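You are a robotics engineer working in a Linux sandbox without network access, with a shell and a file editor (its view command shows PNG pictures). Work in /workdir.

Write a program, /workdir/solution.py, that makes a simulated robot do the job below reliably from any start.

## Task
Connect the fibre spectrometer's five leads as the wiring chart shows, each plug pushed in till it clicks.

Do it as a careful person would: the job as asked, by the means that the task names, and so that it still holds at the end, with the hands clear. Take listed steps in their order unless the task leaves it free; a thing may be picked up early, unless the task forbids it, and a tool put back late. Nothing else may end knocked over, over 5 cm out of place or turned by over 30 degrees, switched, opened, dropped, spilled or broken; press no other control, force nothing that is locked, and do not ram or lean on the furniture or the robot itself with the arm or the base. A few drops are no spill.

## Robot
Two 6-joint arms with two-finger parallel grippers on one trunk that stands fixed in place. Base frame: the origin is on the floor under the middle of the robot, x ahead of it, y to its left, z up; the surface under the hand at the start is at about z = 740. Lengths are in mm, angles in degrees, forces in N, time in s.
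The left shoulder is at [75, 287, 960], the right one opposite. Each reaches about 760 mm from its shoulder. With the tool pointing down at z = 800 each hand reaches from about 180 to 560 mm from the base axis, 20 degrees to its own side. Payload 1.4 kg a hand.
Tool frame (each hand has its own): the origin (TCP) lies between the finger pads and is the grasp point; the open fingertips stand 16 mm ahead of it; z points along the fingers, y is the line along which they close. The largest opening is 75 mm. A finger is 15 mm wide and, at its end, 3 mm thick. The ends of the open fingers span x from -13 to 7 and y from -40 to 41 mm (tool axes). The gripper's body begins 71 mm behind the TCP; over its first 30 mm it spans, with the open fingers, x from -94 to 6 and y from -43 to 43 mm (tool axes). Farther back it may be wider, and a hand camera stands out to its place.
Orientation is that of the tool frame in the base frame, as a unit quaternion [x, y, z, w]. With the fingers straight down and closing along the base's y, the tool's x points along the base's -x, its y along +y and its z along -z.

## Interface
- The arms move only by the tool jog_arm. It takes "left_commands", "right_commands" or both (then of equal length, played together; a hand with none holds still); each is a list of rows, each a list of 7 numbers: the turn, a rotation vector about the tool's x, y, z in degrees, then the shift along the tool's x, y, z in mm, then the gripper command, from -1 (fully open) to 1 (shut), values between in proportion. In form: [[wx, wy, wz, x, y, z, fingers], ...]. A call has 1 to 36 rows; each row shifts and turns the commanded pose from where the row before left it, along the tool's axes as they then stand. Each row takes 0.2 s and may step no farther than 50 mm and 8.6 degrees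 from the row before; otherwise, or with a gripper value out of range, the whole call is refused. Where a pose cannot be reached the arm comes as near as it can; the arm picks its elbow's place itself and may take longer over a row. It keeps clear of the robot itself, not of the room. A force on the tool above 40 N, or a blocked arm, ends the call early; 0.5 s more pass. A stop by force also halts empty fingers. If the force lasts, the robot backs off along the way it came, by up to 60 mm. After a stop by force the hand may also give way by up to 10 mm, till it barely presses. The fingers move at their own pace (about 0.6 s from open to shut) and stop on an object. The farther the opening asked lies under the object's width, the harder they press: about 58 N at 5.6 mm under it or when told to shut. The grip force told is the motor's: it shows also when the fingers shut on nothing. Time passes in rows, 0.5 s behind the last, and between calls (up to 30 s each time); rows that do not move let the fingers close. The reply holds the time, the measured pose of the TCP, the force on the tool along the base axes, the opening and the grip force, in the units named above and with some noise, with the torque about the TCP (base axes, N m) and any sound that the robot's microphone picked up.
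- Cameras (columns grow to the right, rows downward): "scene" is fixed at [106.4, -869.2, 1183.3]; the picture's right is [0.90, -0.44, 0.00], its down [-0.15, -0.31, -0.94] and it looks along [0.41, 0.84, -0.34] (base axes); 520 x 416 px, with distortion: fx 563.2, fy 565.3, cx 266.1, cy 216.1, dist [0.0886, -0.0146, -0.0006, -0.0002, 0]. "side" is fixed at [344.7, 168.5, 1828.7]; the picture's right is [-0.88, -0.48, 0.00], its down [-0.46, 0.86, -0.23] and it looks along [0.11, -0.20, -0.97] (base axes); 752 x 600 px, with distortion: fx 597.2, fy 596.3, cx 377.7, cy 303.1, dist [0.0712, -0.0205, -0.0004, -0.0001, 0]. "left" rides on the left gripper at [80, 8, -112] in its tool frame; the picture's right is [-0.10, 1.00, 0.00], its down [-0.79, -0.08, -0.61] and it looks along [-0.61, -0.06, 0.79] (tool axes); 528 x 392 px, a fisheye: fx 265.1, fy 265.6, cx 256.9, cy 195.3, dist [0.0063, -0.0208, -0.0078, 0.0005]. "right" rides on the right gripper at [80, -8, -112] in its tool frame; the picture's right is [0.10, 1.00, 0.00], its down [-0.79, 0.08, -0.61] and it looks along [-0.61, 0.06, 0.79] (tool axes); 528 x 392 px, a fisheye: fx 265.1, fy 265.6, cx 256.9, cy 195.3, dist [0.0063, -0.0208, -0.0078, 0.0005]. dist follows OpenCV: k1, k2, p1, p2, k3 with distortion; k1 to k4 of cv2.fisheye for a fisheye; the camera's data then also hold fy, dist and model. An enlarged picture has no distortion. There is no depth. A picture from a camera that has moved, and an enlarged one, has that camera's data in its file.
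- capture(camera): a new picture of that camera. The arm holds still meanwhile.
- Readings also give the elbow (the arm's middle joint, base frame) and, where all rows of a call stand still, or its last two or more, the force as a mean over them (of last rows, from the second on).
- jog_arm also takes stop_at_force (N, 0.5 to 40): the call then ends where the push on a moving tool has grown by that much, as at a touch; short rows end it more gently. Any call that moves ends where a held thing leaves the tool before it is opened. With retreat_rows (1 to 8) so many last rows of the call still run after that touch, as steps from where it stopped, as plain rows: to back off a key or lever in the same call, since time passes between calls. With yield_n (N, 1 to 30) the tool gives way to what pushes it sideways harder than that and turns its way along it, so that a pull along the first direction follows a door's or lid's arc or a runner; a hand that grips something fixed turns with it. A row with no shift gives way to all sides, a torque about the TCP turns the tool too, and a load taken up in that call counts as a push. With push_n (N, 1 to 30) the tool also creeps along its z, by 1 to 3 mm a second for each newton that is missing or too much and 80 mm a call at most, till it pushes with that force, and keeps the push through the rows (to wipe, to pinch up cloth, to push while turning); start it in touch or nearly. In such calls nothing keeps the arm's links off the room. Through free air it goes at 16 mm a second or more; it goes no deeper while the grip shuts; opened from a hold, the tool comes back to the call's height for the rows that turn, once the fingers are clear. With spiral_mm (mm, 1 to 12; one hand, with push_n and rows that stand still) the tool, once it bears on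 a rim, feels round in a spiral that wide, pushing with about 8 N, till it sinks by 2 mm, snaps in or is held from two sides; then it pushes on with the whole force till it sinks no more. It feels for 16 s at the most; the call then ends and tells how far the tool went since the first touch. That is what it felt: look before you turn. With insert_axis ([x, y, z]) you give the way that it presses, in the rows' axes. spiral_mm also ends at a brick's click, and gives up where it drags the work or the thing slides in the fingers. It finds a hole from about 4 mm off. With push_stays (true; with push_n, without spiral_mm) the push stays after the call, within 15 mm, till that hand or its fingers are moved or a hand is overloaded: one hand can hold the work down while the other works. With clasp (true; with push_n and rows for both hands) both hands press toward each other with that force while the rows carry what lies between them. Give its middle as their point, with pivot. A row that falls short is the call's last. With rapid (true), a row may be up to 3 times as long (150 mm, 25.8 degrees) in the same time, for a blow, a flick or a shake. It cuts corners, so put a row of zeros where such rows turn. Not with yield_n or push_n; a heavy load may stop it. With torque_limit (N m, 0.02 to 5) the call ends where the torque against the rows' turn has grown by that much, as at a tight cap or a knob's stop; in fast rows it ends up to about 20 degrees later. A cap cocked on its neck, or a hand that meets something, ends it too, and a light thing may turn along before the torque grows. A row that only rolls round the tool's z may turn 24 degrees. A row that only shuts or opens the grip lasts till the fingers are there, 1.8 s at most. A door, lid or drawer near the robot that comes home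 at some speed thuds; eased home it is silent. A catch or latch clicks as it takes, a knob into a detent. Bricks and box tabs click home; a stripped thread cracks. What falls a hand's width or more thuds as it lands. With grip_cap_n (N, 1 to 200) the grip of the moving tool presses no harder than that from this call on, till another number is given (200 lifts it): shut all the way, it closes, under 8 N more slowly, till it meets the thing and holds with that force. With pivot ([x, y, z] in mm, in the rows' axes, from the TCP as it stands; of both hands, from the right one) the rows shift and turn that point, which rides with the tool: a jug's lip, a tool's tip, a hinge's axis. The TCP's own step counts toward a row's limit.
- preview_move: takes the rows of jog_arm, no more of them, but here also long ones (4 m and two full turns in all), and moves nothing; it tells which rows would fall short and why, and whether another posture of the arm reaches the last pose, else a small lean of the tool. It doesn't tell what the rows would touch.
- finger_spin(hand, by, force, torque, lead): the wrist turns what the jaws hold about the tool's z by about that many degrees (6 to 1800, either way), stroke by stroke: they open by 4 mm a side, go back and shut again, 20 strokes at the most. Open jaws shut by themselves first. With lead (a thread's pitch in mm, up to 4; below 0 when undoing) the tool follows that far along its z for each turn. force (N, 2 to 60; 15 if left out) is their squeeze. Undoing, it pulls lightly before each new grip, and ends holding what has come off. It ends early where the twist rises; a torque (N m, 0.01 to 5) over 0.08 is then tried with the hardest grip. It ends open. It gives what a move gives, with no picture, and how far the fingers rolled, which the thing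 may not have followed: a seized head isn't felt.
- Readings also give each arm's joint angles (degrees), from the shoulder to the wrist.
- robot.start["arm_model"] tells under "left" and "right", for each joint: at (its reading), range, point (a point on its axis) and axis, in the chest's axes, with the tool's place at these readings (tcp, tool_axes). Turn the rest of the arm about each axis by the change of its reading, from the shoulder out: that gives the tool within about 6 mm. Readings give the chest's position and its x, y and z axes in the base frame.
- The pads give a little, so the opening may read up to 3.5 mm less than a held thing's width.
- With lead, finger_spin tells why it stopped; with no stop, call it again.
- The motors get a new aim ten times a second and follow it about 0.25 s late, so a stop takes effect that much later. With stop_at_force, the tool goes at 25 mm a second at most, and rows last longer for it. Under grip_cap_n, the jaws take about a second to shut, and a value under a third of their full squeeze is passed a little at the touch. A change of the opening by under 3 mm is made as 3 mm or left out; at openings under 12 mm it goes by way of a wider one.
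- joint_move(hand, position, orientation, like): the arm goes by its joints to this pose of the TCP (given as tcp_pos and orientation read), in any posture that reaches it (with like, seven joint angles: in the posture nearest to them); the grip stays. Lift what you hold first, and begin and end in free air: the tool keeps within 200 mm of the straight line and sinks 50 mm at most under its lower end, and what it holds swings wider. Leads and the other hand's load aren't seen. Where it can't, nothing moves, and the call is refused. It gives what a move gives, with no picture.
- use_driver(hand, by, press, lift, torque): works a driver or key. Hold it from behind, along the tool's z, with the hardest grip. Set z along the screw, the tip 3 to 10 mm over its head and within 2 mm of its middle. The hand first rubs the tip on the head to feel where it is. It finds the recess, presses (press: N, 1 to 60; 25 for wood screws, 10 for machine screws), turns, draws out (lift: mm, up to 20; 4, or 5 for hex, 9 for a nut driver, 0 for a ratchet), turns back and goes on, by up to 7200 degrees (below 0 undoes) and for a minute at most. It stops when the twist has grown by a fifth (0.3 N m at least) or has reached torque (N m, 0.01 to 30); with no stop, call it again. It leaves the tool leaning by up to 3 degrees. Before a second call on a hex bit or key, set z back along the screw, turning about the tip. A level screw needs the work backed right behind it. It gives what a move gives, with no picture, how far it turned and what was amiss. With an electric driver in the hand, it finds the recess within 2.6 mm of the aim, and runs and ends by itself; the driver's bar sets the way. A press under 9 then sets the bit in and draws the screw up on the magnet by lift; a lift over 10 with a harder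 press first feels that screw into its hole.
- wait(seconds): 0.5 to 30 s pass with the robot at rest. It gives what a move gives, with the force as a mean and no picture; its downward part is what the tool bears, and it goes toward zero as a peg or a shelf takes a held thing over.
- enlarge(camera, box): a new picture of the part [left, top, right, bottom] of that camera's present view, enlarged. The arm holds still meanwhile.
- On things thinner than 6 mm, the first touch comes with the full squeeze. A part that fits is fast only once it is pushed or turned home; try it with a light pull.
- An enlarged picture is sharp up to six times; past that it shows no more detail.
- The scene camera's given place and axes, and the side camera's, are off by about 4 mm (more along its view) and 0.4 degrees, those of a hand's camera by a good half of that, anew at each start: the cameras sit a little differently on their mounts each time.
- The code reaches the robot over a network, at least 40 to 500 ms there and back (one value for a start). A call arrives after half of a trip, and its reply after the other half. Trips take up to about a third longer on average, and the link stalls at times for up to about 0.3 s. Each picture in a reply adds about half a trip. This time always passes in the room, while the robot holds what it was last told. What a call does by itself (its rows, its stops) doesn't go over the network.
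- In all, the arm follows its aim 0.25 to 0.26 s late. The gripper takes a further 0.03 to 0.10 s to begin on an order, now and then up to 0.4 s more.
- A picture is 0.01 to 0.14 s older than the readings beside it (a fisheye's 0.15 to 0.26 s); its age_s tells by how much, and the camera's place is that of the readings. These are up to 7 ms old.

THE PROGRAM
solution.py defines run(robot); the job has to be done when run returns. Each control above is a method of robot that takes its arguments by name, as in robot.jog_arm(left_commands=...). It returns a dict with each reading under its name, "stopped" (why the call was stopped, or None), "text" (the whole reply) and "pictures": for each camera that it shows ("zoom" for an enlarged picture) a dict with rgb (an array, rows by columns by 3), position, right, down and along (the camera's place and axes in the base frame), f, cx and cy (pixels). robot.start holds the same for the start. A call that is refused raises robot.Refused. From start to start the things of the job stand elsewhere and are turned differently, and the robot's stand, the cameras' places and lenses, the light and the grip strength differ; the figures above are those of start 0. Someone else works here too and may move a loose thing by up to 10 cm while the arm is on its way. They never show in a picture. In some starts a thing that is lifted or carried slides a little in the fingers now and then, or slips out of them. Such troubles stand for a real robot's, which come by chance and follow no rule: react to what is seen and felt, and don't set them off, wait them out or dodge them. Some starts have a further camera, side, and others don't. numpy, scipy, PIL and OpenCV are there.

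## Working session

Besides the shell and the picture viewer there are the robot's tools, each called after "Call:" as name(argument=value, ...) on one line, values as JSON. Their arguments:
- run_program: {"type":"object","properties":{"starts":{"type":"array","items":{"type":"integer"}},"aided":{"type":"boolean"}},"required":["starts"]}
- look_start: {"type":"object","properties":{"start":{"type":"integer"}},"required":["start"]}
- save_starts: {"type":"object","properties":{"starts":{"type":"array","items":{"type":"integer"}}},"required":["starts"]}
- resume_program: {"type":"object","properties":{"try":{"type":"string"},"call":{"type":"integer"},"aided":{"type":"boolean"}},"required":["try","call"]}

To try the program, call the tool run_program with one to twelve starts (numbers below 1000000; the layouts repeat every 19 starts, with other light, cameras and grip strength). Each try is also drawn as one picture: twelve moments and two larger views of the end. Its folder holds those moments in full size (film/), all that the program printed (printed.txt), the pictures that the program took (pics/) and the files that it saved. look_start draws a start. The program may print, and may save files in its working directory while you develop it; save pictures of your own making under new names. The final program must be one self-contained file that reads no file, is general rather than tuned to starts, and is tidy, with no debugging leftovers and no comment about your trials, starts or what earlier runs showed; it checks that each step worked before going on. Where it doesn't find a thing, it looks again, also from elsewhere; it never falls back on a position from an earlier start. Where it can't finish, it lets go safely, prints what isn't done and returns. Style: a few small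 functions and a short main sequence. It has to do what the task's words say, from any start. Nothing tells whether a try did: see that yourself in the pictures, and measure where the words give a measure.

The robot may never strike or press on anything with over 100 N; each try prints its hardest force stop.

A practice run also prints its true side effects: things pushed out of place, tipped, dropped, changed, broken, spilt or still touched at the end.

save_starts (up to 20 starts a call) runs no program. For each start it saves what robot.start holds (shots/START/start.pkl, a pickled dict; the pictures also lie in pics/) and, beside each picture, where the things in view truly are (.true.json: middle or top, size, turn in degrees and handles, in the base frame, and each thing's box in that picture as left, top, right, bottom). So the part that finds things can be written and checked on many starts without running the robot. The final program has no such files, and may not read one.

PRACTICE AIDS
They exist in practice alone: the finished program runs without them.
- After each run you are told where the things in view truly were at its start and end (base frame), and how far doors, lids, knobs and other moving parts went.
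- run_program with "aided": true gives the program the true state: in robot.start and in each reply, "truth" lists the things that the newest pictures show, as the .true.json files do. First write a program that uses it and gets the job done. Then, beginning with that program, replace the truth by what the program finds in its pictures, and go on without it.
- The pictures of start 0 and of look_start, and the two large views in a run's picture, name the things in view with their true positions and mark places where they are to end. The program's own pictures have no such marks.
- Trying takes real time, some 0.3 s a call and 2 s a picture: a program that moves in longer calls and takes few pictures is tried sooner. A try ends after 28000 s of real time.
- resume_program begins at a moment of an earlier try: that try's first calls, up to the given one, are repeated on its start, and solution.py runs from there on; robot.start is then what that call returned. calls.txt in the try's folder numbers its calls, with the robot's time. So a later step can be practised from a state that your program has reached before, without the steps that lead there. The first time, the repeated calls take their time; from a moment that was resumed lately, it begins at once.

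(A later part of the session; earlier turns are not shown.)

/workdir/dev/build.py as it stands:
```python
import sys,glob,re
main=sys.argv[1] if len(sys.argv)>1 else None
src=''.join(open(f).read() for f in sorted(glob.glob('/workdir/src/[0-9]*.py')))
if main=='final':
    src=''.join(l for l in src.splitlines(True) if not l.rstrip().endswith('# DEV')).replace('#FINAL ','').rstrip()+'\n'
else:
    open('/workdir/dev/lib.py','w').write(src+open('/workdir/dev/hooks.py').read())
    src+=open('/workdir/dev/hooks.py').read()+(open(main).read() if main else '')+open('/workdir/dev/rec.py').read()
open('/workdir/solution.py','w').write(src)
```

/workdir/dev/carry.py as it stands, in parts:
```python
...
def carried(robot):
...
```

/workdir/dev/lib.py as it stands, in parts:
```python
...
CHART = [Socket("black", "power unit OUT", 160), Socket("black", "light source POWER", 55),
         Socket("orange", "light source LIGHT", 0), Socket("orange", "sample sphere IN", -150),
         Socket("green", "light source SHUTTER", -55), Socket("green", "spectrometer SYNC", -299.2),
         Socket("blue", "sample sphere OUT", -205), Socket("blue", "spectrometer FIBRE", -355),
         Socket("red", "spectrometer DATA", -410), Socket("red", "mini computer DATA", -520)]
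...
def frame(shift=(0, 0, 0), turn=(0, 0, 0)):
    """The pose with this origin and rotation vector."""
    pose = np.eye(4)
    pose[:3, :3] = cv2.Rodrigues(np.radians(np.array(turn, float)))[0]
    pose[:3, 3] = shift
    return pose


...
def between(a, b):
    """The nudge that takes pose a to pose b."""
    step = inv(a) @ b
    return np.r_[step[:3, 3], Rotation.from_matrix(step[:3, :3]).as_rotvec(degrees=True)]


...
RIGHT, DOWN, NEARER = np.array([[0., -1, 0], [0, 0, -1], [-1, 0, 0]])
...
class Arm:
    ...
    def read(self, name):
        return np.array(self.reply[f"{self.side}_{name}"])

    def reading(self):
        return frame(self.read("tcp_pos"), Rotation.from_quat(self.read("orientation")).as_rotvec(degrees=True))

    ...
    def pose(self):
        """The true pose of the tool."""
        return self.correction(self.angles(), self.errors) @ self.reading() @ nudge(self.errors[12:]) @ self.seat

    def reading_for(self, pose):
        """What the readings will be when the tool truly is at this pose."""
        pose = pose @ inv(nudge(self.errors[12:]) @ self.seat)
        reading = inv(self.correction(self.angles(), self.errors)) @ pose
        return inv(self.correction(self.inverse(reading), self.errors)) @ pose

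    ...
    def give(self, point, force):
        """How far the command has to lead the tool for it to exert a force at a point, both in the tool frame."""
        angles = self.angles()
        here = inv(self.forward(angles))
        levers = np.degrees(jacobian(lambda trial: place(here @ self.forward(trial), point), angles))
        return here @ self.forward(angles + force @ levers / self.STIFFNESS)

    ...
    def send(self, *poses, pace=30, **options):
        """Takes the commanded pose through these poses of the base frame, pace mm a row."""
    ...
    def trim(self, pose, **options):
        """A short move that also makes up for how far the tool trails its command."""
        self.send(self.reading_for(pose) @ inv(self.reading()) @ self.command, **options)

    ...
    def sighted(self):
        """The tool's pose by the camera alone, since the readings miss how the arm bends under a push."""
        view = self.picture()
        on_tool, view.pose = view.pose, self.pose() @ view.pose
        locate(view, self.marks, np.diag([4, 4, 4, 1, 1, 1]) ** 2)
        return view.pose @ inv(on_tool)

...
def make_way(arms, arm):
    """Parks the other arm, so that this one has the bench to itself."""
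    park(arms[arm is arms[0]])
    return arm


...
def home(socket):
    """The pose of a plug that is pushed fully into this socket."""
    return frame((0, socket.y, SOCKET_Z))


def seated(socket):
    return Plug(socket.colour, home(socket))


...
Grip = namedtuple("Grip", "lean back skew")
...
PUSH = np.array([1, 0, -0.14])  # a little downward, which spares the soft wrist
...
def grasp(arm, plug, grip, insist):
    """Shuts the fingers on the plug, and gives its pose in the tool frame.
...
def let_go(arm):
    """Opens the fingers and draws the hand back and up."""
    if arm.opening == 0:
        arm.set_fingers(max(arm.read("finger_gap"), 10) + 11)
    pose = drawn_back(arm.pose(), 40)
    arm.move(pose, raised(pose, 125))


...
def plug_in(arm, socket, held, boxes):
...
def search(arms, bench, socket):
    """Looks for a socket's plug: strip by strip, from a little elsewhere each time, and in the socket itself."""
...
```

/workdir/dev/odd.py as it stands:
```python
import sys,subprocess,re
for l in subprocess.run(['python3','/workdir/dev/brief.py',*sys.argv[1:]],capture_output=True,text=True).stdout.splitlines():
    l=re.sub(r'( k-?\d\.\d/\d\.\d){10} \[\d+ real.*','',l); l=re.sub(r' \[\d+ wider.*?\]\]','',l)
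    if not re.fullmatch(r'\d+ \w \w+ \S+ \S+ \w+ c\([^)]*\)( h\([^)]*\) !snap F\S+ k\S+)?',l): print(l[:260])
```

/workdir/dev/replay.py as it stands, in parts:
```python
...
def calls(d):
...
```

Call:
run_program(starts=[95,96,98,99,102,103,106,108,109,110,111,112])

```text
start 95: the program ran to its end; ended at 876 s after 782 calls; force stops 0; side effects: none; picture: runs/032_start95/film.png
truly, at the start (base frame, mm): power lead middle [400.0, 178.0, 743.0]; black plug middle [508.0, 245.0, 746.0], turned -81.0 degrees; black plug middle [524.0, 150.0, 746.0], turned -81.0 degrees; fibre lead middle [280.0, 120.0, 742.0]; orange plug middle [400.0, 169.0, 747.0], turned -89.0 degrees; orange plug middle [400.0, 73.0, 746.0], turned -89.0 degrees; shutter lead middle [383.0, -42.0, 743.0]; green plug middle [498.0, 15.0, 746.0], turned -85.0 degrees; green plug middle [506.0, -80.0, 746.0], turned -85.0 degrees; fibre lead middle [361.0, -239.0, 743.0]; blue plug middle [454.0, -148.0, 746.0], turned -67.0 degrees; blue plug middle [490.0, -236.0, 747.0], turned -69.0 degrees; data lead middle [384.0, -312.0, 743.0]; red plug middle [507.0, -286.0, 746.0], turned -97.0 degrees; red plug middle [492.0, -380.0, 746.0], turned -99.0 degrees
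truly, at the end (base frame, mm): power lead middle [426.0, 245.0, 757.0]; black plug middle [541.0, 295.0, 780.0], turned -90.0 degrees; black plug middle [541.0, 190.0, 780.0], turned -90.0 degrees; fibre lead middle [427.0, 64.0, 758.0]; orange plug middle [543.0, 135.0, 780.0], turned -90.0 degrees; orange plug middle [543.0, -15.0, 780.0], turned -90.0 degrees; shutter lead middle [438.0, -44.0, 757.0]; green plug middle [542.0, 80.0, 780.0], turned -90.0 degrees; green plug middle [542.0, -165.0, 780.0], turned -91.0 degrees; fibre lead middle [430.0, -156.0, 755.0]; blue plug middle [543.0, -69.0, 780.0], turned -90.0 degrees; blue plug middle [543.0, -220.0, 780.0], turned -90.0 degrees; data lead middle [436.0, -306.0, 755.0]; red plug middle [540.0, -275.0, 780.0], turned -90.0 degrees; red plug middle [540.0, -385.0, 780.0], turned -90.0 degrees
10 of 10 plugs are in.

start 96: the program ran to its end; ended at 932 s after 811 calls; force stops 0; side effects: none; picture: runs/032_start96/film.png
truly, at the start (base frame, mm): power lead middle [393.0, 442.0, 743.0]; black plug middle [504.0, 504.0, 746.0], turned -83.0 degrees; black plug middle [516.0, 409.0, 746.0], turned -83.0 degrees; fibre lead middle [376.0, 132.0, 743.0]; orange plug middle [501.0, 166.0, 746.0], turned -96.0 degrees; orange plug middle [490.0, 71.0, 746.0], turned -96.0 degrees; shutter lead middle [280.0, 21.0, 742.0]; green plug middle [409.0, 20.0, 746.0], turned -112.0 degrees; green plug middle [373.0, -69.0, 747.0], turned -112.0 degrees; fibre lead middle [372.0, -108.0, 743.0]; blue plug middle [477.0, -65.0, 746.0], turned -77.0 degrees; blue plug middle [498.0, -158.0, 746.0], turned -77.0 degrees; data lead middle [384.0, -268.0, 743.0]; red plug middle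 [510.0, -253.0, 746.0], turned -106.0 degrees; red plug middle [484.0, -346.0, 746.0], turned -106.0 degrees
truly, at the end (base frame, mm): power lead middle [425.0, 340.0, 758.0]; black plug middle [541.0, 395.0, 780.0], turned -90.0 degrees; black plug middle [541.0, 290.0, 780.0], turned -90.0 degrees; fibre lead middle [427.0, 162.0, 757.0]; orange plug middle [543.0, 235.0, 780.0], turned -90.0 degrees; orange plug middle [543.0, 85.0, 780.0], turned -90.0 degrees; shutter lead middle [437.0, 59.0, 758.0]; green plug middle [542.0, 180.0, 780.0], turned -89.0 degrees; green plug middle [542.0, -65.0, 780.0], turned -90.0 degrees; fibre lead middle [433.0, -20.0, 758.0]; blue plug middle [543.0, 31.0, 780.0], turned -90.0 degrees; blue plug middle [543.0, -120.0, 780.0], turned -90.0 degrees; data lead middle [426.0, -226.0, 758.0]; red plug middle [540.0, -175.0, 780.0], turned -90.0 degrees; red plug middle [540.0, -285.0, 780.0], turned -90.0 degrees
10 of 10 plugs are in.

start 98: the program ran to its end; ended at 1136 s after 755 calls; force stops 0; side effects: none; picture: runs/032_start98/film.png
truly, at the start (base frame, mm): power lead middle [280.0, 371.0, 742.0]; black plug middle [375.0, 455.0, 746.0], turned -72.0 degrees; black plug middle [406.0, 364.0, 746.0], turned -73.0 degrees; fibre lead middle [257.0, 262.0, 741.0]; orange plug middle [387.0, 262.0, 746.0], turned -108.0 degrees; orange plug middle [350.0, 175.0, 746.0], turned -112.0 degrees; shutter lead middle [325.0, -3.0, 743.0]; green plug middle [412.0, 92.0, 746.0], turned -65.0 degrees; green plug middle [453.0, 5.0, 746.0], turned -65.0 degrees; fibre lead middle [324.0, -84.0, 743.0]; blue plug middle [453.0, -72.0, 747.0], turned -105.0 degrees; blue plug middle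 [425.0, -164.0, 746.0], turned -106.0 degrees; data lead middle [412.0, -231.0, 743.0]; red plug middle [537.0, -214.0, 746.0], turned -105.0 degrees; red plug middle [513.0, -307.0, 746.0], turned -105.0 degrees
truly, at the end (base frame, mm): power lead middle [426.0, 341.0, 758.0]; black plug middle [541.0, 395.0, 780.0], turned -90.0 degrees; black plug middle [541.0, 290.0, 780.0], turned -90.0 degrees; fibre lead middle [427.0, 157.0, 758.0]; orange plug middle [543.0, 235.0, 780.0], turned -90.0 degrees; orange plug middle [543.0, 85.0, 780.0], turned -90.0 degrees; shutter lead middle [437.0, 55.0, 758.0]; green plug middle [542.0, 180.0, 780.0], turned -90.0 degrees; green plug middle [542.0, -65.0, 780.0], turned -91.0 degrees; fibre lead middle [427.0, -48.0, 757.0]; blue plug middle [543.0, 31.0, 780.0], turned -90.0 degrees; blue plug middle [543.0, -120.0, 780.0], turned -90.0 degrees; data lead middle [426.0, -226.0, 758.0]; red plug middle [540.0, -175.0, 780.0], turned -90.0 degrees; red plug middle [540.0, -285.0, 780.0], turned -90.0 degrees
10 of 10 plugs are in.

start 99: the program ran to its end; ended at 810 s after 733 calls; force stops 0; side effects: none; picture: runs/032_start99/film.png
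truly, at the start (base frame, mm): power lead middle [368.0, 423.0, 743.0]; black plug middle [493.0, 401.0, 746.0], turned -122.0 degrees; black plug middle [442.0, 320.0, 746.0], turned -122.0 degrees; fibre lead middle [317.0, 106.0, 743.0]; orange plug middle [446.0, 130.0, 746.0], turned -101.0 degrees; orange plug middle [422.0, 35.0, 746.0], turned -100.0 degrees; shutter lead middle [372.0, 56.0, 743.0]; green plug middle [495.0, 91.0, 746.0], turned -95.0 degrees; green plug middle [486.0, -4.0, 746.0], turned -95.0 degrees; fibre lead middle [416.0, -80.0, 743.0]; blue plug middle [544.0, -66.0, 746.0], turned -106.0 degrees; blue plug middle [519.0, -159.0, 746.0], turned -106.0 degrees; data lead middle [404.0, -287.0, 743.0]; red plug middle [526.0, -252.0, 746.0], turned -97.0 degrees; red plug middle [515.0, -348.0, 746.0], turned -97.0 degrees
truly, at the end (base frame, mm): power lead middle [425.0, 289.0, 758.0]; black plug middle [541.0, 345.0, 780.0], turned -90.0 degrees; black plug middle [541.0, 240.0, 780.0], turned -90.0 degrees; fibre lead middle [427.0, 112.0, 758.0]; orange plug middle [543.0, 185.0, 780.0], turned -90.0 degrees; orange plug middle [543.0, 35.0, 780.0], turned -90.0 degrees; shutter lead middle [438.0, 5.0, 757.0]; green plug middle [542.0, 130.0, 780.0], turned -90.0 degrees; green plug middle [542.0, -115.0, 780.0], turned -90.0 degrees; fibre lead middle [428.0, -97.0, 756.0]; blue plug middle [543.0, -19.0, 780.0], turned -90.0 degrees; blue plug middle [543.0, -170.0, 780.0], turned -90.0 degrees; data lead middle [426.0, -285.0, 758.0]; red plug middle [540.0, -225.0, 780.0], turned -90.0 degrees; red plug middle [540.0, -335.0, 780.0], turned -90.0 degrees
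10 of 10 plugs are in.

start 102: the program ran to its end; ended at 838 s after 685 calls; force stops 0; side effects: none; picture: runs/032_start102/film.png
truly, at the start (base frame, mm): power lead middle [382.0, 413.0, 743.0]; black plug middle [505.0, 381.0, 746.0], turned -127.0 degrees; black plug middle [447.0, 304.0, 746.0], turned -127.0 degrees; fibre lead middle [285.0, 102.0, 742.0]; orange plug middle [400.0, 162.0, 746.0], turned -84.0 degrees; orange plug middle [409.0, 66.0, 746.0], turned -84.0 degrees; shutter lead middle [321.0, -26.0, 743.0]; green plug middle [449.0, -12.0, 746.0], turned -105.0 degrees; green plug middle [424.0, -104.0, 746.0], turned -105.0 degrees; fibre lead middle [413.0, -309.0, 742.0]; blue plug middle [511.0, -242.0, 746.0], turned -67.0 degrees; blue plug middle [548.0, -330.0, 746.0], turned -67.0 degrees; data lead middle [362.0, -411.0, 743.0]; red plug middle [483.0, -372.0, 746.0], turned -95.0 degrees; red plug middle [475.0, -468.0, 746.0], turned -95.0 degrees
truly, at the end (base frame, mm): power lead middle [425.0, 239.0, 758.0]; black plug middle [541.0, 295.0, 780.0], turned -90.0 degrees; black plug middle [541.0, 190.0, 780.0], turned -90.0 degrees; fibre lead middle [427.0, 64.0, 757.0]; orange plug middle [543.0, 135.0, 780.0], turned -90.0 degrees; orange plug middle [543.0, -15.0, 780.0], turned -90.0 degrees; shutter lead middle [437.0, -48.0, 758.0]; green plug middle [542.0, 80.0, 780.0], turned -90.0 degrees; green plug middle [542.0, -165.0, 780.0], turned -90.0 degrees; fibre lead middle [429.0, -128.0, 758.0]; blue plug middle [543.0, -69.0, 780.0], turned -90.0 degrees; blue plug middle [543.0, -220.0, 780.0], turned -90.0 degrees; data lead middle [426.0, -327.0, 758.0]; red plug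 middle [540.0, -275.0, 780.0], turned -90.0 degrees; red plug middle [540.0, -385.0, 780.0], turned -90.0 degrees
10 of 10 plugs are in.

start 103: the program ran to its end; ended at 760 s after 722 calls; force stops 0; side effects: none; picture: runs/032_start103/film.png
truly, at the start (base frame, mm): power lead middle [332.0, 455.0, 743.0]; black plug middle [455.0, 423.0, 746.0], turned -127.0 degrees; black plug middle [397.0, 346.0, 746.0], turned -127.0 degrees; fibre lead middle [266.0, 220.0, 743.0]; orange plug middle [372.0, 295.0, 746.0], turned -77.0 degrees; orange plug middle [394.0, 202.0, 746.0], turned -77.0 degrees; shutter lead middle [324.0, 48.0, 743.0]; green plug middle [439.0, 105.0, 746.0], turned -86.0 degrees; green plug middle [446.0, 9.0, 746.0], turned -86.0 degrees; fibre lead middle [318.0, -106.0, 743.0]; blue plug middle [435.0, -53.0, 746.0], turned -87.0 degrees; blue plug middle [440.0, -149.0, 746.0], turned -87.0 degrees; data lead middle [280.0, -310.0, 743.0]; red plug middle [381.0, -234.0, 746.0], turned -76.0 degrees; red plug middle [405.0, -327.0, 746.0], turned -76.0 degrees
truly, at the end (base frame, mm): power lead middle [375.0, 339.0, 759.0]; black plug middle [491.0, 395.0, 780.0], turned -90.0 degrees; black plug middle [491.0, 290.0, 780.0], turned -90.0 degrees; fibre lead middle [377.0, 157.0, 758.0]; orange plug middle [493.0, 235.0, 780.0], turned -90.0 degrees; orange plug middle [493.0, 85.0, 780.0], turned -90.0 degrees; shutter lead middle [388.0, 60.0, 757.0]; green plug middle [492.0, 180.0, 780.0], turned -90.0 degrees; green plug middle [492.0, -65.0, 780.0], turned -90.0 degrees; fibre lead middle [377.0, -41.0, 758.0]; blue plug middle [493.0, 31.0, 780.0], turned -90.0 degrees; blue plug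 middle [493.0, -120.0, 780.0], turned -90.0 degrees; data lead middle [376.0, -226.0, 758.0]; red plug middle [490.0, -175.0, 780.0], turned -90.0 degrees; red plug middle [490.0, -285.0, 780.0], turned -90.0 degrees
10 of 10 plugs are in.

start 106: the program ran to its end; ended at 1147 s after 805 calls; force stops 0; side effects: none; picture: runs/032_start106/film.png
truly, at the start (base frame, mm): power lead middle [322.0, 303.0, 743.0]; black plug middle [384.0, 414.0, 746.0], turned -51.0 degrees; black plug middle [444.0, 339.0, 746.0], turned -51.0 degrees; fibre lead middle [283.0, 133.0, 743.0]; orange plug middle [409.0, 104.0, 746.0], turned -125.0 degrees; orange plug middle [354.0, 25.0, 746.0], turned -125.0 degrees; shutter lead middle [239.0, -71.0, 743.0]; green plug middle [361.0, -28.0, 746.0], turned -92.0 degrees; green plug middle [357.0, -124.0, 746.0], turned -92.0 degrees; fibre lead middle [292.0, -118.0, 743.0]; blue plug middle [416.0, -82.0, 746.0], turned -96.0 degrees; blue plug middle [407.0, -177.0, 746.0], turned -96.0 degrees; data lead middle [339.0, -426.0, 743.0]; red plug middle [421.0, -329.0, 746.0], turned -62.0 degrees; red plug middle [465.0, -414.0, 746.0], turned -62.0 degrees
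truly, at the end (base frame, mm): power lead middle [376.0, 288.0, 758.0]; black plug middle [491.0, 345.0, 780.0], turned -90.0 degrees; black plug middle [491.0, 240.0, 780.0], turned -90.0 degrees; fibre lead middle [377.0, 107.0, 757.0]; orange plug middle [493.0, 185.0, 780.0], turned -90.0 degrees; orange plug middle [493.0, 35.0, 780.0], turned -90.0 degrees; shutter lead middle [387.0, 9.0, 759.0]; green plug middle [492.0, 130.0, 780.0], turned -89.0 degrees; green plug middle [492.0, -115.0, 780.0], turned -90.0 degrees; fibre lead middle [378.0, -101.0, 756.0]; blue plug middle [493.0, -19.0, 780.0], turned -90.0 degrees; blue plug middle [493.0, -170.0, 780.0], turned -90.0 degrees; data lead middle [376.0, -277.0, 758.0]; red plug middle [490.0, -225.0, 780.0], turned -90.0 degrees; red plug middle [490.0, -335.0, 780.0], turned -90.0 degrees
10 of 10 plugs are in.

start 108: the program ran to its end; ended at 741 s after 694 calls; force stops 0; side effects: none; picture: runs/032_start108/film.png
truly, at the start (base frame, mm): power lead middle [290.0, 398.0, 743.0]; black plug middle [417.0, 384.0, 746.0], turned -118.0 degrees; black plug middle [371.0, 300.0, 746.0], turned -118.0 degrees; fibre lead middle [331.0, 201.0, 743.0]; orange plug middle [459.0, 224.0, 746.0], turned -102.0 degrees; orange plug middle [439.0, 130.0, 746.0], turned -102.0 degrees; shutter lead middle [308.0, -34.0, 743.0]; green plug middle [406.0, 49.0, 746.0], turned -72.0 degrees; green plug middle [436.0, -42.0, 746.0], turned -72.0 degrees; fibre lead middle [336.0, -173.0, 743.0]; blue plug middle [462.0, -144.0, 746.0], turned -99.0 degrees; blue plug middle [448.0, -239.0, 746.0], turned -99.0 degrees; data lead middle [333.0, -317.0, 743.0]; red plug middle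 [457.0, -292.0, 746.0], turned -101.0 degrees; red plug middle [439.0, -386.0, 746.0], turned -101.0 degrees
truly, at the end (base frame, mm): power lead middle [375.0, 239.0, 759.0]; black plug middle [491.0, 295.0, 780.0], turned -90.0 degrees; black plug middle [491.0, 190.0, 780.0], turned -90.0 degrees; fibre lead middle [377.0, 58.0, 758.0]; orange plug middle [493.0, 135.0, 780.0], turned -90.0 degrees; orange plug middle [493.0, -15.0, 780.0], turned -90.0 degrees; shutter lead middle [387.0, -40.0, 758.0]; green plug middle [492.0, 80.0, 780.0], turned -89.0 degrees; green plug middle [492.0, -165.0, 780.0], turned -90.0 degrees; fibre lead middle [377.0, -142.0, 757.0]; blue plug middle [493.0, -69.0, 780.0], turned -90.0 degrees; blue plug middle [493.0, -220.0, 780.0], turned -90.0 degrees; data lead middle [376.0, -325.0, 758.0]; red plug middle [490.0, -275.0, 780.0], turned -90.0 degrees; red plug middle [490.0, -385.0, 780.0], turned -90.0 degrees
10 of 10 plugs are in.

start 109: the program ran to its end; ended at 923 s after 813 calls; force stops 0; side effects: none; picture: runs/032_start109/film.png
truly, at the start (base frame, mm): power lead middle [381.0, 499.0, 743.0]; black plug middle [508.0, 496.0, 746.0], turned -113.0 degrees; black plug middle [470.0, 408.0, 746.0], turned -113.0 degrees; fibre lead middle [351.0, 212.0, 743.0]; orange plug middle [475.0, 248.0, 746.0], turned -95.0 degrees; orange plug middle [466.0, 153.0, 746.0], turned -95.0 degrees; shutter lead middle [291.0, 33.0, 743.0]; green plug middle [383.0, 126.0, 746.0], turned -67.0 degrees; green plug middle [419.0, 35.0, 746.0], turned -66.0 degrees; fibre lead middle [337.0, -73.0, 743.0]; blue plug middle [446.0, -6.0, 746.0], turned -83.0 degrees; blue plug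 middle [464.0, -101.0, 746.0], turned -82.0 degrees; data lead middle [339.0, -237.0, 743.0]; red plug middle [458.0, -192.0, 746.0], turned -92.0 degrees; red plug middle [455.0, -288.0, 746.0], turned -92.0 degrees
truly, at the end (base frame, mm): power lead middle [375.0, 341.0, 758.0]; black plug middle [491.0, 395.0, 780.0], turned -90.0 degrees; black plug middle [491.0, 290.0, 780.0], turned -90.0 degrees; fibre lead middle [377.0, 159.0, 758.0]; orange plug middle [493.0, 235.0, 780.0], turned -90.0 degrees; orange plug middle [493.0, 85.0, 780.0], turned -90.0 degrees; shutter lead middle [389.0, 62.0, 756.0]; green plug middle [492.0, 180.0, 780.0], turned -89.0 degrees; green plug middle [492.0, -65.0, 780.0], turned -91.0 degrees; fibre lead middle [380.0, -38.0, 756.0]; blue plug middle [493.0, 31.0, 780.0], turned -90.0 degrees; blue plug middle [493.0, -120.0, 780.0], turned -90.0 degrees; data lead middle [376.0, -235.0, 758.0]; red plug middle [490.0, -175.0, 780.0], turned -90.0 degrees; red plug middle [490.0, -285.0, 780.0], turned -90.0 degrees
Trying again: the blue plug has slipped.
10 of 10 plugs are in.

start 110: the program ran to its end; ended at 1144 s after 1100 calls; force stops 0; side effects: none; picture: runs/032_start110/film.png
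truly, at the start (base frame, mm): power lead middle [294.0, 145.0, 743.0]; black plug middle [414.0, 187.0, 746.0], turned -93.0 degrees; black plug middle [409.0, 92.0, 746.0], turned -93.0 degrees; fibre lead middle [286.0, -31.0, 743.0]; orange plug middle [385.0, 52.0, 746.0], turned -72.0 degrees; orange plug middle [415.0, -40.0, 746.0], turned -72.0 degrees; shutter lead middle [258.0, -105.0, 744.0]; green plug middle [345.0, -14.0, 746.0], turned -65.0 degrees; green plug middle [389.0, -98.0, 746.0], turned -66.0 degrees; fibre lead middle [308.0, -200.0, 743.0]; blue plug middle [427.0, -155.0, 746.0], turned -88.0 degrees; blue plug middle [429.0, -251.0, 746.0], turned -89.0 degrees; data lead middle [265.0, -386.0, 743.0]; red plug middle [392.0, -375.0, 746.0], turned -107.0 degrees; red plug middle [363.0, -467.0, 746.0], turned -107.0 degrees; wiring chart middle [726.0, -136.0, 916.0], turned -91.0 degrees
truly, at the end (base frame, mm): power lead middle [325.0, 196.0, 758.0]; black plug middle [441.0, 245.0, 780.0], turned -90.0 degrees; black plug middle [441.0, 140.0, 780.0], turned -90.0 degrees; fibre lead middle [329.0, 11.0, 754.0]; orange plug middle [443.0, 85.0, 780.0], turned -90.0 degrees; orange plug middle [443.0, -65.0, 780.0], turned -90.0 degrees; shutter lead middle [350.0, -101.0, 753.0]; green plug middle [442.0, 30.0, 780.0], turned -89.0 degrees; green plug middle [442.0, -215.0, 780.0], turned -90.0 degrees; fibre lead middle [361.0, -178.0, 754.0]; blue plug middle [443.0, -270.0, 780.0], turned -90.0 degrees; blue plug middle [443.0, -119.0, 780.0], turned -90.0 degrees; data lead middle [326.0, -385.0, 758.0]; red plug middle [440.0, -325.0, 780.0], turned -90.0 degrees; red plug middle [440.0, -435.0, 780.0], turned -90.0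 degrees
Trying again: the fingers did not close on the blue lead alone.
10 of 10 plugs are in.

start 111: the program ran to its end; ended at 806 s after 703 calls; force stops 0; side effects: none; picture: runs/032_start111/film.png
truly, at the start (base frame, mm): power lead middle [263.0, 419.0, 741.0]; black plug middle [389.0, 434.0, 746.0], turned -106.0 degrees; black plug middle [363.0, 341.0, 746.0], turned -106.0 degrees; fibre lead middle [283.0, 254.0, 742.0]; orange plug middle [410.0, 280.0, 746.0], turned -100.0 degrees; orange plug middle [393.0, 185.0, 746.0], turned -100.0 degrees; shutter lead middle [314.0, 25.0, 743.0]; green plug middle [444.0, 7.0, 746.0], turned -120.0 degrees; green plug middle [392.0, -76.0, 746.0], turned -116.0 degrees; fibre lead middle [372.0, -69.0, 743.0]; blue plug middle [501.0, -62.0, 746.0], turned -109.0 degrees; blue plug middle [471.0, -153.0, 746.0], turned -109.0 degrees; data lead middle [394.0, -337.0, 743.0]; red plug middle [494.0, -259.0, 746.0], turned -74.0 degrees; red plug middle [520.0, -351.0, 746.0], turned -74.0 degrees
truly, at the end (base frame, mm): power lead middle [426.0, 338.0, 759.0]; black plug middle [541.0, 395.0, 780.0], turned -90.0 degrees; black plug middle [541.0, 290.0, 780.0], turned -90.0 degrees; fibre lead middle [427.0, 157.0, 757.0]; orange plug middle [543.0, 235.0, 780.0], turned -90.0 degrees; orange plug middle [543.0, 85.0, 780.0], turned -90.0 degrees; shutter lead middle [437.0, 59.0, 759.0]; green plug middle [542.0, 180.0, 780.0], turned -89.0 degrees; green plug middle [542.0, -65.0, 780.0], turned -90.0 degrees; fibre lead middle [428.0, -36.0, 756.0]; blue plug middle [543.0, 31.0, 780.0], turned -90.0 degrees; blue plug middle [543.0, -120.0, 780.0], turned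 -90.0 degrees; data lead middle [426.0, -227.0, 758.0]; red plug middle [540.0, -175.0, 780.0], turned -90.0 degrees; red plug middle [540.0, -285.0, 780.0], turned -90.0 degrees
10 of 10 plugs are in.

start 112: the program ran to its end; ended at 756 s after 705 calls; force stops 0; side effects: none; picture: runs/032_start112/film.png
truly, at the start (base frame, mm): power lead middle [312.0, 390.0, 743.0]; black plug middle [438.0, 369.0, 746.0], turned -122.0 degrees; black plug middle [387.0, 287.0, 746.0], turned -122.0 degrees; fibre lead middle [302.0, 70.0, 743.0]; orange plug middle [371.0, 182.0, 746.0], turned -53.0 degrees; orange plug middle [426.0, 102.0, 746.0], turned -52.0 degrees; shutter lead middle [381.0, 27.0, 743.0]; green plug middle [510.0, 18.0, 746.0], turned -115.0 degrees; green plug middle [468.0, -69.0, 746.0], turned -115.0 degrees; fibre lead middle [334.0, -194.0, 743.0]; blue plug middle [462.0, -175.0, 746.0], turned -103.0 degrees; blue plug middle [440.0, -268.0, 746.0], turned -103.0 degrees; data lead middle [406.0, -350.0, 743.0]; red plug middle [532.0, -360.0, 746.0], turned -117.0 degrees; red plug middle [489.0, -446.0, 746.0], turned -117.0 degrees
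truly, at the end (base frame, mm): power lead middle [426.0, 238.0, 759.0]; black plug middle [541.0, 295.0, 780.0], turned -90.0 degrees; black plug middle [541.0, 190.0, 780.0], turned -90.0 degrees; fibre lead middle [427.0, 56.0, 758.0]; orange plug middle [543.0, 135.0, 780.0], turned -90.0 degrees; orange plug middle [543.0, -15.0, 780.0], turned -90.0 degrees; shutter lead middle [438.0, -44.0, 756.0]; green plug middle [542.0, 80.0, 780.0], turned -90.0 degrees; green plug middle [542.0, -165.0, 780.0], turned -90.0 degrees; fibre lead middle [427.0, -141.0, 758.0]; blue plug middle [543.0, -69.0, 780.0], turned -90.0 degrees; blue plug middle [543.0, -220.0, 780.0], turned -90.0 degrees; data lead middle [426.0, -326.0, 758.0]; red plug middle [540.0, -275.0, 780.0], turned -90.0 degrees; red plug middle [540.0, -385.0, 780.0], turned -90.0 degrees
10 of 10 plugs are in.
```

```bash
cd /workdir && cp -r src src_v6 && python3 dev/odd.py $(ls runs | grep ^032) 2>&1 | cut -c1-210; grep -B1 NARROW runs/032*/log.txt | cut -c1-170;  grep -h "grasp" runs/032*/log.txt | python3 -c "
import sys,re,collections
print(sorted(collections.Counter(float(re.search(r'\] ([\d.]+) \[',l).group(1)) for l in sys.stdin).items()))"
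```

```text
032_start102
130 l green (-107,-147,-15) G30,0,0 SHIFT c(2,-0,0 1.0) [142 lay [-140. -180.84 6.5 ] 0 0]
032_start103
133 r blue (-70,-288,2) G30,0,0 SHIFT c(0,0,-0 1.0) [150 lay [-120. -326.55 6.5 ] 0 0]
032_start106
506 l green (-144,-214,-2) G40,0,-20 SHUTTER c(-1,-1,0 1.0) h(2,1.8,-3 0.5) F21@-2.5(-22,2) k-3.4/1.0
554 l green (-17,-55,1) G60,-3,0 SHUTTER !snap F18@0.5(-21,5) k0.2/1.0
593 r blue (-90,-266,-6) G30,0,0 SHIFT c(2,0,-0 0.9) [603 lay [ -60. -195.71 6.5 ] 0 0]
032_start108
126 r green (-69,-177,19) G30,0,0 SHIFT c(3,1,-0 1.0) [138 lay [ -80. -138.26 6.5 ] 0 0]
032_start109
133 r blue (-61,-242,7) G30,0,0 SHIFT c(2,1,-0 1.0) [149 lay [-140. -323.36 6.5 ] 0 0]
167 r blue (-42,-336,6) G30,0,0 SHIFT c(1,0,0 0.9) [177 lay [ -60. -385.55 6.5 ] 0 0]
198 l orange (-41,-82,-5) G46,0,0 SHIFT c(0,-0,0 1.0) [215 lay [-120. -36.17 6.5 ] 0 0]
594 r blue (-74,-351,-59) G46,0,0 OUT P1.7 c(1,0,1 0.8) h(-2,-5.0,17 0.6) h(-2,-5.1,17 0.6) h(-2,-5.0,17 0.6) [612 lay [ -60. -238.24 6.5 ] 0 0] [616 FAILED the blue plug has slipped] k-
032_start110
162 r blue (-28,-241,2) G46,0,0 SHIFT c(1,1,-0 1.0) [179 lay [ -60. -263.01 6.5 ] 0 0]
199 r blue (-59,-264,-8) G30,0,0 SHIFT c(3,-0,-0 1.0) [217 lay [ -60. -314.34 6.5 ] 0 0]
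237 r blue (-28,-336,1) G46,0,-35 SHIFT P0.4 c(-0,-0,-0 0.7) [251 lay [ -60. -365.5 6.5] 0 0]
270 r blue (-53,-297,-9) G30,0,0 SHIFT c(2,0,-0 0.9) [288 lay [ -60. -331.12 6.5 ] 0 0]
630 l green (-111,-100,28) G40,0,10 SHUTTER c(-1,1,-0 1.0) h(1,-1.0,0 0.7) F27@1.8(-34,12) k0.0/1.0
686 l green (-14,-55,0) G60,-3,0 SHUTTER F21@-0.8(-34,14) k-0.2/1.0
840 r blue (-62,-325,-46) G46,4,0 OUT P2.0 c(4,0,-0 1.0) [856 FAILED the fingers did not close on the blue lead alone] k-
888 r blue (-43,-347,-49) G40,0,0 FIBRE P0.6 c(2,1,-1 0.9) h(0,0.6,-0 0.6) F15@-12.1(-23,13) h(1,-0.2,-0 0.6) !snap F15@1.6(-25,13) k-0.1/1.0
986 r blue (-59,-365,-20) G40,0,0 OUT P1.1 c(3,0,-1 0.9) h(-0,-0.0,-1 0.6) F21@-11.8(-29,18) h(-0,0.1,-0 0.6) !snap F15@1.3(-19,5) k-0.2/1.0
032_start111
128 r green (-164,-309,-26) G30,0,0 SHIFT c(4,-0,0 0.9) [138 lay [-100. -324.34 6.5 ] 0 0]
471 r green (-117,-300,-67) G46,0,10 SYNC P0.3 c(1,1,1 1.0) h(0,1.2,-0 0.8) !snap F15@1.3(-25,9) k0.2/1.0
032_start112
127 r blue (-95,-309,-13) G30,0,0 SHIFT c(2,-0,-0 1.0) [137 lay [-120. -336.95 6.5 ] 0 0]
032_start95
125 r blue (-102,-284,23) G30,0,0 SHIFT c(0,1,-0 0.9) [137 lay [-140. -324.72 6.5 ] 0 0]
158 r red (-47,-421,-7) G30,0,0 SHIFT c(0,0,-0 1.0) [168 lay [ -60. -455.35 6.5 ] 0 0]
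382 l black (-31,15,10) G46,0,0 SHIFT c(3,-1,-1 0.8) [396 lay [-140. -4.77 6.5 ] 0 0]
419 l orange (-158,36,-5) G30,0,0 SHIFT c(1,0,-0 0.9) [429 lay [-60. 98.24 6.5 ] 0 0]
547 l orange (-154,-61,-25) G46,0,0 IN P0.6 c(1,-0,-0 0.8) h(1,0.2,-1 0.6) !snap F12@2.8(-18,3) k0.1/1.0
032_start96
129 r blue (-80,-300,13) G30,0,0 SHIFT c(1,0,-0 0.9) [141 lay [-140. -252.41 6.5 ] 0 0]
170 r green (-184,-303,-20) G30,0,0 SHIFT c(3,-0,0 1.0) [180 lay [ -80. -340.98 6.5 ] 0 0]
449 r green (-82,-334,-39) G30,0,0 SHIFT c(3,0,-0 0.9) [461 lay [-140. -196.78 6.5 ] 0 0]
477 r blue (-134,-251,22) G30,0,0 SHIFT c(2,1,-0 1.0) [489 lay [-140. -328.16 6.5 ] 0 0]
701 r red (-70,-581,-16) G46,0,0 DATA c(2,0,-0 0.9) h(-0,1.8,-1 0.7) F15@-7.6(-17,2) h(0,-0.0,0 0.7) !snap F18@1.3(-24,8) k0.3/0.9
032_start98
130 r red (-16,-449,-15) G46,0,0 SHIFT c(2,0,1 0.9) [140 lay [ -60. -489.32 6.5 ] 0 0]
158 r blue (-104,-306,-15) G30,0,0 SHIFT c(3,-0,-0 0.8) [168 lay [-120. -195.46 6.5 ] 0 0]
667 l orange (-154,53,44) G46,0,0 LIGHT P1.0 c(1,-0,-0 1.0) h(2,1.0,-1 0.7) !snap F24@2.4(-29,7) k0.0/1.0
032_start99
342 r red (-38,-533,-7) G46,0,0 DATA c(2,-0,0 1.0) h(-2,0.1,-1 0.7) F24@-6.8(-28,9) h(-0,0.0,-0 0.7) !snap F18@1.9(-24,6) k0.4/1.0
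571 l green (-59,-95,13) G30,0,0 SHIFT c(2,-0,0 1.0) [581 lay [-80. -54.92 6.5 ] 0 0]
596 l orange (-133,-154,-39) G46,0,0 IN P0.4 c(1,-0,-0 0.8) h(2,0.4,0 0.7) !snap F21@2.1(-29,7) k-0.1/1.0
runs/032_start110/log.txt-[848 868s] grasp [ 1.34  2.96  1.91  0.33 -0.45 -0.23] 0.0 [-0.87  1.94  5.18] 
runs/032_start110/log.txt:[854 876s] grasp [-0.99 -1.16 -0.34  0.3   0.01 -0.12] 1.0 [-0.48  0.15  0.83] NARROW
[(0.0, 1), (1.0, 1), (12.5, 19), (12.6, 29), (12.7, 23), (12.8, 6), (12.9, 11), (13.0, 1), (16.2, 1), (16.3, 1), (16.5, 9), (16.6, 8), (16.7, 16), (16.8, 20), (16.9, 3)]
```

```bash
cd /workdir/dev && cat x_pull.py; sed -n '/^\[630 /,/^\[72[0-9] /p' ../runs/032_start110/log.txt | cut -c1-150 | head -50; python3 - <<'E'
from replay import *
import glob
for d in sorted(glob.glob('/workdir/runs/02[236]*')+glob.glob('/workdir/runs/032*')):
    c=calls(d); h=[(i,r['heard']) for i,(n,k,r) in enumerate(c) if isinstance(r,dict) and r.get('heard')]
    t=[i for i,(n,k,r) in enumerate(c) if isinstance(r,dict) and ('snap' in r.get('text','') or 'click' in r.get('text',''))]
    if len(h)!=10 or len(t)!=10: print(d[-12:],len(h),len(t),{str(x[1]) for x in h})
E
```

```text
def run(robot):
    arms,bench=carried(robot); arm=arms[0]
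    for socket in (CHART[2],CHART[3]):
        plug=Plug('orange',home(socket)); arm.sounds=''
        held=grasp(arm,plug,Grip(50,0,0)); trail=inv(arm.reading()) @ arm.command
        for force in list(range(0,-30,-2)):
            arm.send(arm.reading_for(home(socket) @ inv(held)) @ trail @ arm.give(held[:3, 3], held[:3, :3] @ PUSH * force),pace=10)
            off = between(home(socket), arm.sighted() @ held)
            log('P',force,off,arm.read('mean force'),arm.sounds)
            if off[0]<-5: break
        arm.send(arm.reading_for(home(socket) @ frame((off[0],0,0)) @ inv(held)) @ trail,pace=10); arm.sounds=''
        arm.trim(frame(40 * NEARER) @ arm.pose(), pace=8)
        plug_in(arm,socket,held)
        let_go(arm); bench.check(arm,socket)
[630 612s] plan 0 0.4 0.14
[630 612s] STEP left green [-111.23  -99.82    6.41] 27.74 Grip(lean=40, back=0, skew=10) Socket(colour='green', name='light source SHUTTER', y=-55)
[634 624s] close [-1.41  0.82  0.75 -0.4  -0.11 -0.24] 0.98 
[638 631s] grasp [-0.22  0.51 -1.1   0.03  0.09  0.08] 16.8 [-0.95 -0.33  2.82] 
[643 637s] hand [ 0.75 -0.21 -1.04 -0.01  0.14  0.09] 0.7 16.0 
[654 650s] F 0 [-10.    -0.34   1.12   0.12  -0.21  -0.37] [-1.28  1.11  0.51] 3
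[656 652s] F 3 [-8.54  0.03  0.11  0.36  0.2  -0.31] [-3.49  0.89 -2.84] 9
[658 654s] F 6 [-6.77  0.18  0.04  0.14  0.21 -0.32] [-7.71  1.2   0.51] 19
[660 656s] F 9 [-3.93  0.15  0.01  0.01  0.02 -0.36] [-10.25   0.33  -0.03] 27
[662 658s] F 12 [-2.58  0.15 -0.01 -0.06  0.05 -0.33] [-15.67   0.59   2.88] 38
[664 660s] F 15 [-2.48  0.15  0.06 -0.15  0.5  -0.39] [-18.95  -0.22   2.69] 49
[666 662s] F 18 [-0.32  0.12 -0.02 -0.22  0.2  -0.37] [-18.39  -0.72   0.56] 57
[668 664s] F 21 [ 1.81  0.1  -0.13 -0.28 -0.01 -0.38] [-23.15  -2.3    5.15] 67
[670 666s] F 24 [ 1.77  0.1  -0.09 -0.07  0.39 -0.32] [-27.43  -1.57   4.17] 78
[672 668s] F 27 [ 1.75  0.11 -0.11  0.15  0.55 -0.32] [-34.03  -0.75  11.8 ] 88
[673 672s] eased [-4.24  1.83  2.56]
[679 678s] check light source SHUTTER [ 0.02  0.26  0.01 -0.01  0.33  0.12] 1.0
[684 683s] seen orange [ -44.   -126.89] [ -30.01 -121.51    6.7     0.24    0.8    16.99] 1.0 
[686 683s] plan 0 -1 0.0
[686 683s] STEP left green [-13.98 -54.77  40.09] 0.12 Grip(lean=60, back=-3, skew=0) Socket(colour='green', name='light source SHUTTER', y=-55)
[693 695s] grasp [-0.64  0.06  0.11  0.49  0.04 -0.31] 16.2 [-2.22  1.3   2.01] 
[696 698s] F 0 [-0.94  0.2  -0.87  1.15  0.35 -0.19] [-8.56  2.44  5.2 ] 1
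[698 699s] F 3 [-0.92  0.18 -0.91  0.79  0.11 -0.23] [-8.31  0.51  5.45] 5
[700 701s] F 6 [-0.89  0.2  -0.92  0.79  0.08 -0.23] [-11.62   0.91   5.45] 11
[702 703s] F 9 [-0.87  0.22 -0.98  0.86 -0.01 -0.26] [-20.25   2.06  10.49] 17
[704 705s] F 12 [-0.86  0.23 -0.98  0.97  0.03 -0.25] [-23.8    1.05  11.21] 23
[706 707s] F 15 [-0.85  0.25 -0.99  1.04 -0.02 -0.28] [-24.51   1.75   8.92] 29
[708 709s] F 18 [-0.83  0.25 -1.01  1.04 -0.06 -0.35] [-27.83   1.05  10.66] 35
[710 710s] F 21 [-0.82  0.26 -1.04  1.06 -0.02 -0.36] [-34.14   1.3   13.99] 41
[711 713s] eased [-5.33  0.22  5.09]
[717 720s] check light source SHUTTER [-0.2   0.1  -0.01  0.57  0.26 -0.04] 0.96
[720 720s] plan 0 0.25 0.0
/022_start33 3 2 {'pop', 'snap'}
/023_start39 9 9 {'snap'}
/023_start41 9 9 {'snap'}
/023_start52 9 9 {'snap'}
/026_start76 9 9 {'snap'}
/026_start77 12 11 {'pop', 'snap'}
/026_start81 9 9 {'snap'}
032_start110 9 9 {'snap'}
```

```bash
cd /workdir && python3 dev/brief.py 023_start39 023_start41 023_start52 | grep " F" | grep -v snap | cut -c1-160; cat > dev/x_pull.py <<'E'
def run(robot):
    arms,bench=carried(robot); arm=make_way(arms,arms[0])
    for socket in (CHART[4],):
        plug=seated(socket); arm.sounds=''
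        held=grasp(arm,plug,Grip(50,0,0),False); trail=inv(arm.reading()) @ arm.command
        for force in list(range(0,-30,-2)):
            arm.send(arm.reading_for(home(socket) @ inv(held)) @ trail @ arm.give(held[:3, 3], held[:3, :3] @ PUSH * force),pace=10)
            off = between(home(socket), arm.sighted() @ held)
            print('P',force,off[:3].round(1),arm.read('mean force'),arm.sounds)
            if off[0]<-5: break
        arm.send(arm.reading_for(home(socket) @ frame((off[0],0,0)) @ inv(held)) @ trail,pace=10); arm.sounds=''
        arm.trim(frame(40 * NEARER) @ arm.pose(), pace=8)
        plug_in(arm,socket,held,[]); print(arm.sounds)
        let_go(arm)
E
cd dev && time python3 carry.py 032_start110 717 x_pull.py | cut -c1-300
```

```text
582 l green (-174,-323,-86) G46,0,0 SHUTTER P4.0 c(1,-0,0 0.8) h(0,-2.2,17 0.3) h(-0,-2.1,16 0.2) h(-1,-2.0,17 0.2) [601 FAILED the green plug has slipped] k- k
627 l green (-55,-90,-26) G46,4,0 SHUTTER c(6,-7,-17 0.3) [637 FAILED the fingers did not close on the green plug alone] k-
830 r green (-53,-272,-41) G46,0,0 SYNC P0.3 c(2,2,5 0.9) h(2,-0.8,22 0.4) h(2,-0.7,23 0.5) !None stopped in row 14 (right hand): the force on the tool p [848 F
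978 r green (-58,-266,15) G46,4,0 SYNC c(0,0,-7 0.7) [988 FAILED the fingers did not close on the green plug alone] k- k- [1048 real 1544.13 cpu 119.55]
580 l black (4,256,12) G46,4,-20 OUT c(-8,2,-3 0.8) h(2,-0.7,3 0.3) h(2,-0.7,3 0.3) h(1,-0.7,3 0.3) [601 FAILED the black plug has slipped] k-14.7/0.1
618 r blue (-27,-289,9) G46,8,-20 OUT P1.0 c(-2,-0,-1 0.9) h(0,3.2,4 0.2) h(1,1.3,7 0.3) h(1,1.3,7 0.3) [639 FAILED the blue plug has slipped] k-
['[717 720s] check light source SHUTTER [-0.2   0.1  -0.01  0.57  0.26 -0.04] 0.96', '[718 720s] end']
real	1m14.118s
user	1m12.708s
sys	0m1.044s
```

Call:
resume_program(try="032_start110", call=717)

```text
start 110: the program ran to its end; ended at 799 s after 73 calls; force stops 0; side effects: none; picture: runs/033_start110/film.png
truly, at the start (base frame, mm): power lead middle [294.0, 145.0, 743.0]; black plug middle [414.0, 187.0, 746.0], turned -93.0 degrees; black plug middle [409.0, 92.0, 746.0], turned -93.0 degrees; fibre lead middle [286.0, -31.0, 743.0]; orange plug middle [385.0, 52.0, 746.0], turned -72.0 degrees; orange plug middle [415.0, -40.0, 746.0], turned -72.0 degrees; shutter lead middle [258.0, -105.0, 744.0]; green plug middle [345.0, -14.0, 746.0], turned -65.0 degrees; green plug middle [389.0, -98.0, 746.0], turned -66.0 degrees; fibre lead middle [308.0, -200.0, 743.0]; blue plug middle [427.0, -155.0, 746.0], turned -88.0 degrees; blue plug middle [429.0, -251.0, 746.0], turned -89.0 degrees; data lead middle [265.0, -386.0, 743.0]; red plug middle [392.0, -375.0, 746.0], turned -107.0 degrees; red plug middle [363.0, -467.0, 746.0], turned -107.0 degrees; wiring chart middle [726.0, -136.0, 916.0], turned -91.0 degrees
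truly, at the end (base frame, mm): power lead middle [325.0, 196.0, 758.0]; black plug middle [441.0, 245.0, 780.0], turned -90.0 degrees; black plug middle [441.0, 140.0, 780.0], turned -90.0 degrees; fibre lead middle [313.0, 12.0, 749.0]; orange plug middle [443.0, 85.0, 780.0], turned -90.0 degrees; orange plug middle [414.0, -40.0, 746.0], turned -73.0 degrees; shutter lead middle [321.0, -71.0, 751.0]; green plug middle [442.0, 30.0, 780.0], turned -90.0 degrees; green plug middle [414.0, -107.0, 746.0], turned -60.0 degrees; fibre lead middle [290.0, -211.0, 744.0]; blue plug middle [392.0, -244.0, 746.0], turned -127.0 degrees; blue plug middle [398.0, -280.0, 746.0], turned -101.0 degrees; data lead middle [326.0, -385.0, 758.0]; red plug middle [440.0, -325.0, 780.0], turned -90.0 degrees; red plug middle [440.0, -435.0, 780.0], turned -90.0 degrees; wiring chart middle [726.0, -136.0, 916.0], turned -91.0 degrees
P 0 [0.5 0.  0.5] [-1.34  1.58  1.84] 
P -2 [0.5 0.  0.5] [2.32 0.92 0.4 ] 
P -4 [ 0.5 -0.   0.5] [2.69 1.85 1.17] 
P -6 [ 0.5 -0.   0.5] [5.97 1.25 0.49] 
P -8 [ 0.4 -0.   0.5] [6.94 1.54 0.27] 
P -10 [0.4 0.  0.5] [ 9.02 -0.2   0.08] 
P -12 [0.4 0.  0.5] [13.3  -0.31  0.12] 
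P -14 [0.3 0.  0.5] [14.72  1.43 -0.11] 
P -16 [0.2 0.  0.5] [14.33  1.12  0.09] 
P -18 [-1.5 -0.1  0.5] [13.63  2.37  1.87] 
P -20 [-1.5 -0.1  0.5] [16.52  1.73  1.02] 
P -22 [-2.5 -0.1  0.4] [15.6   2.87  3.65] 
P -24 [-4.7 -0.1  0.5] [13.99  1.74  5.11] 
P -26 [-6.7 -0.   0.5] [11.33  3.12  9.04] 
snap
```

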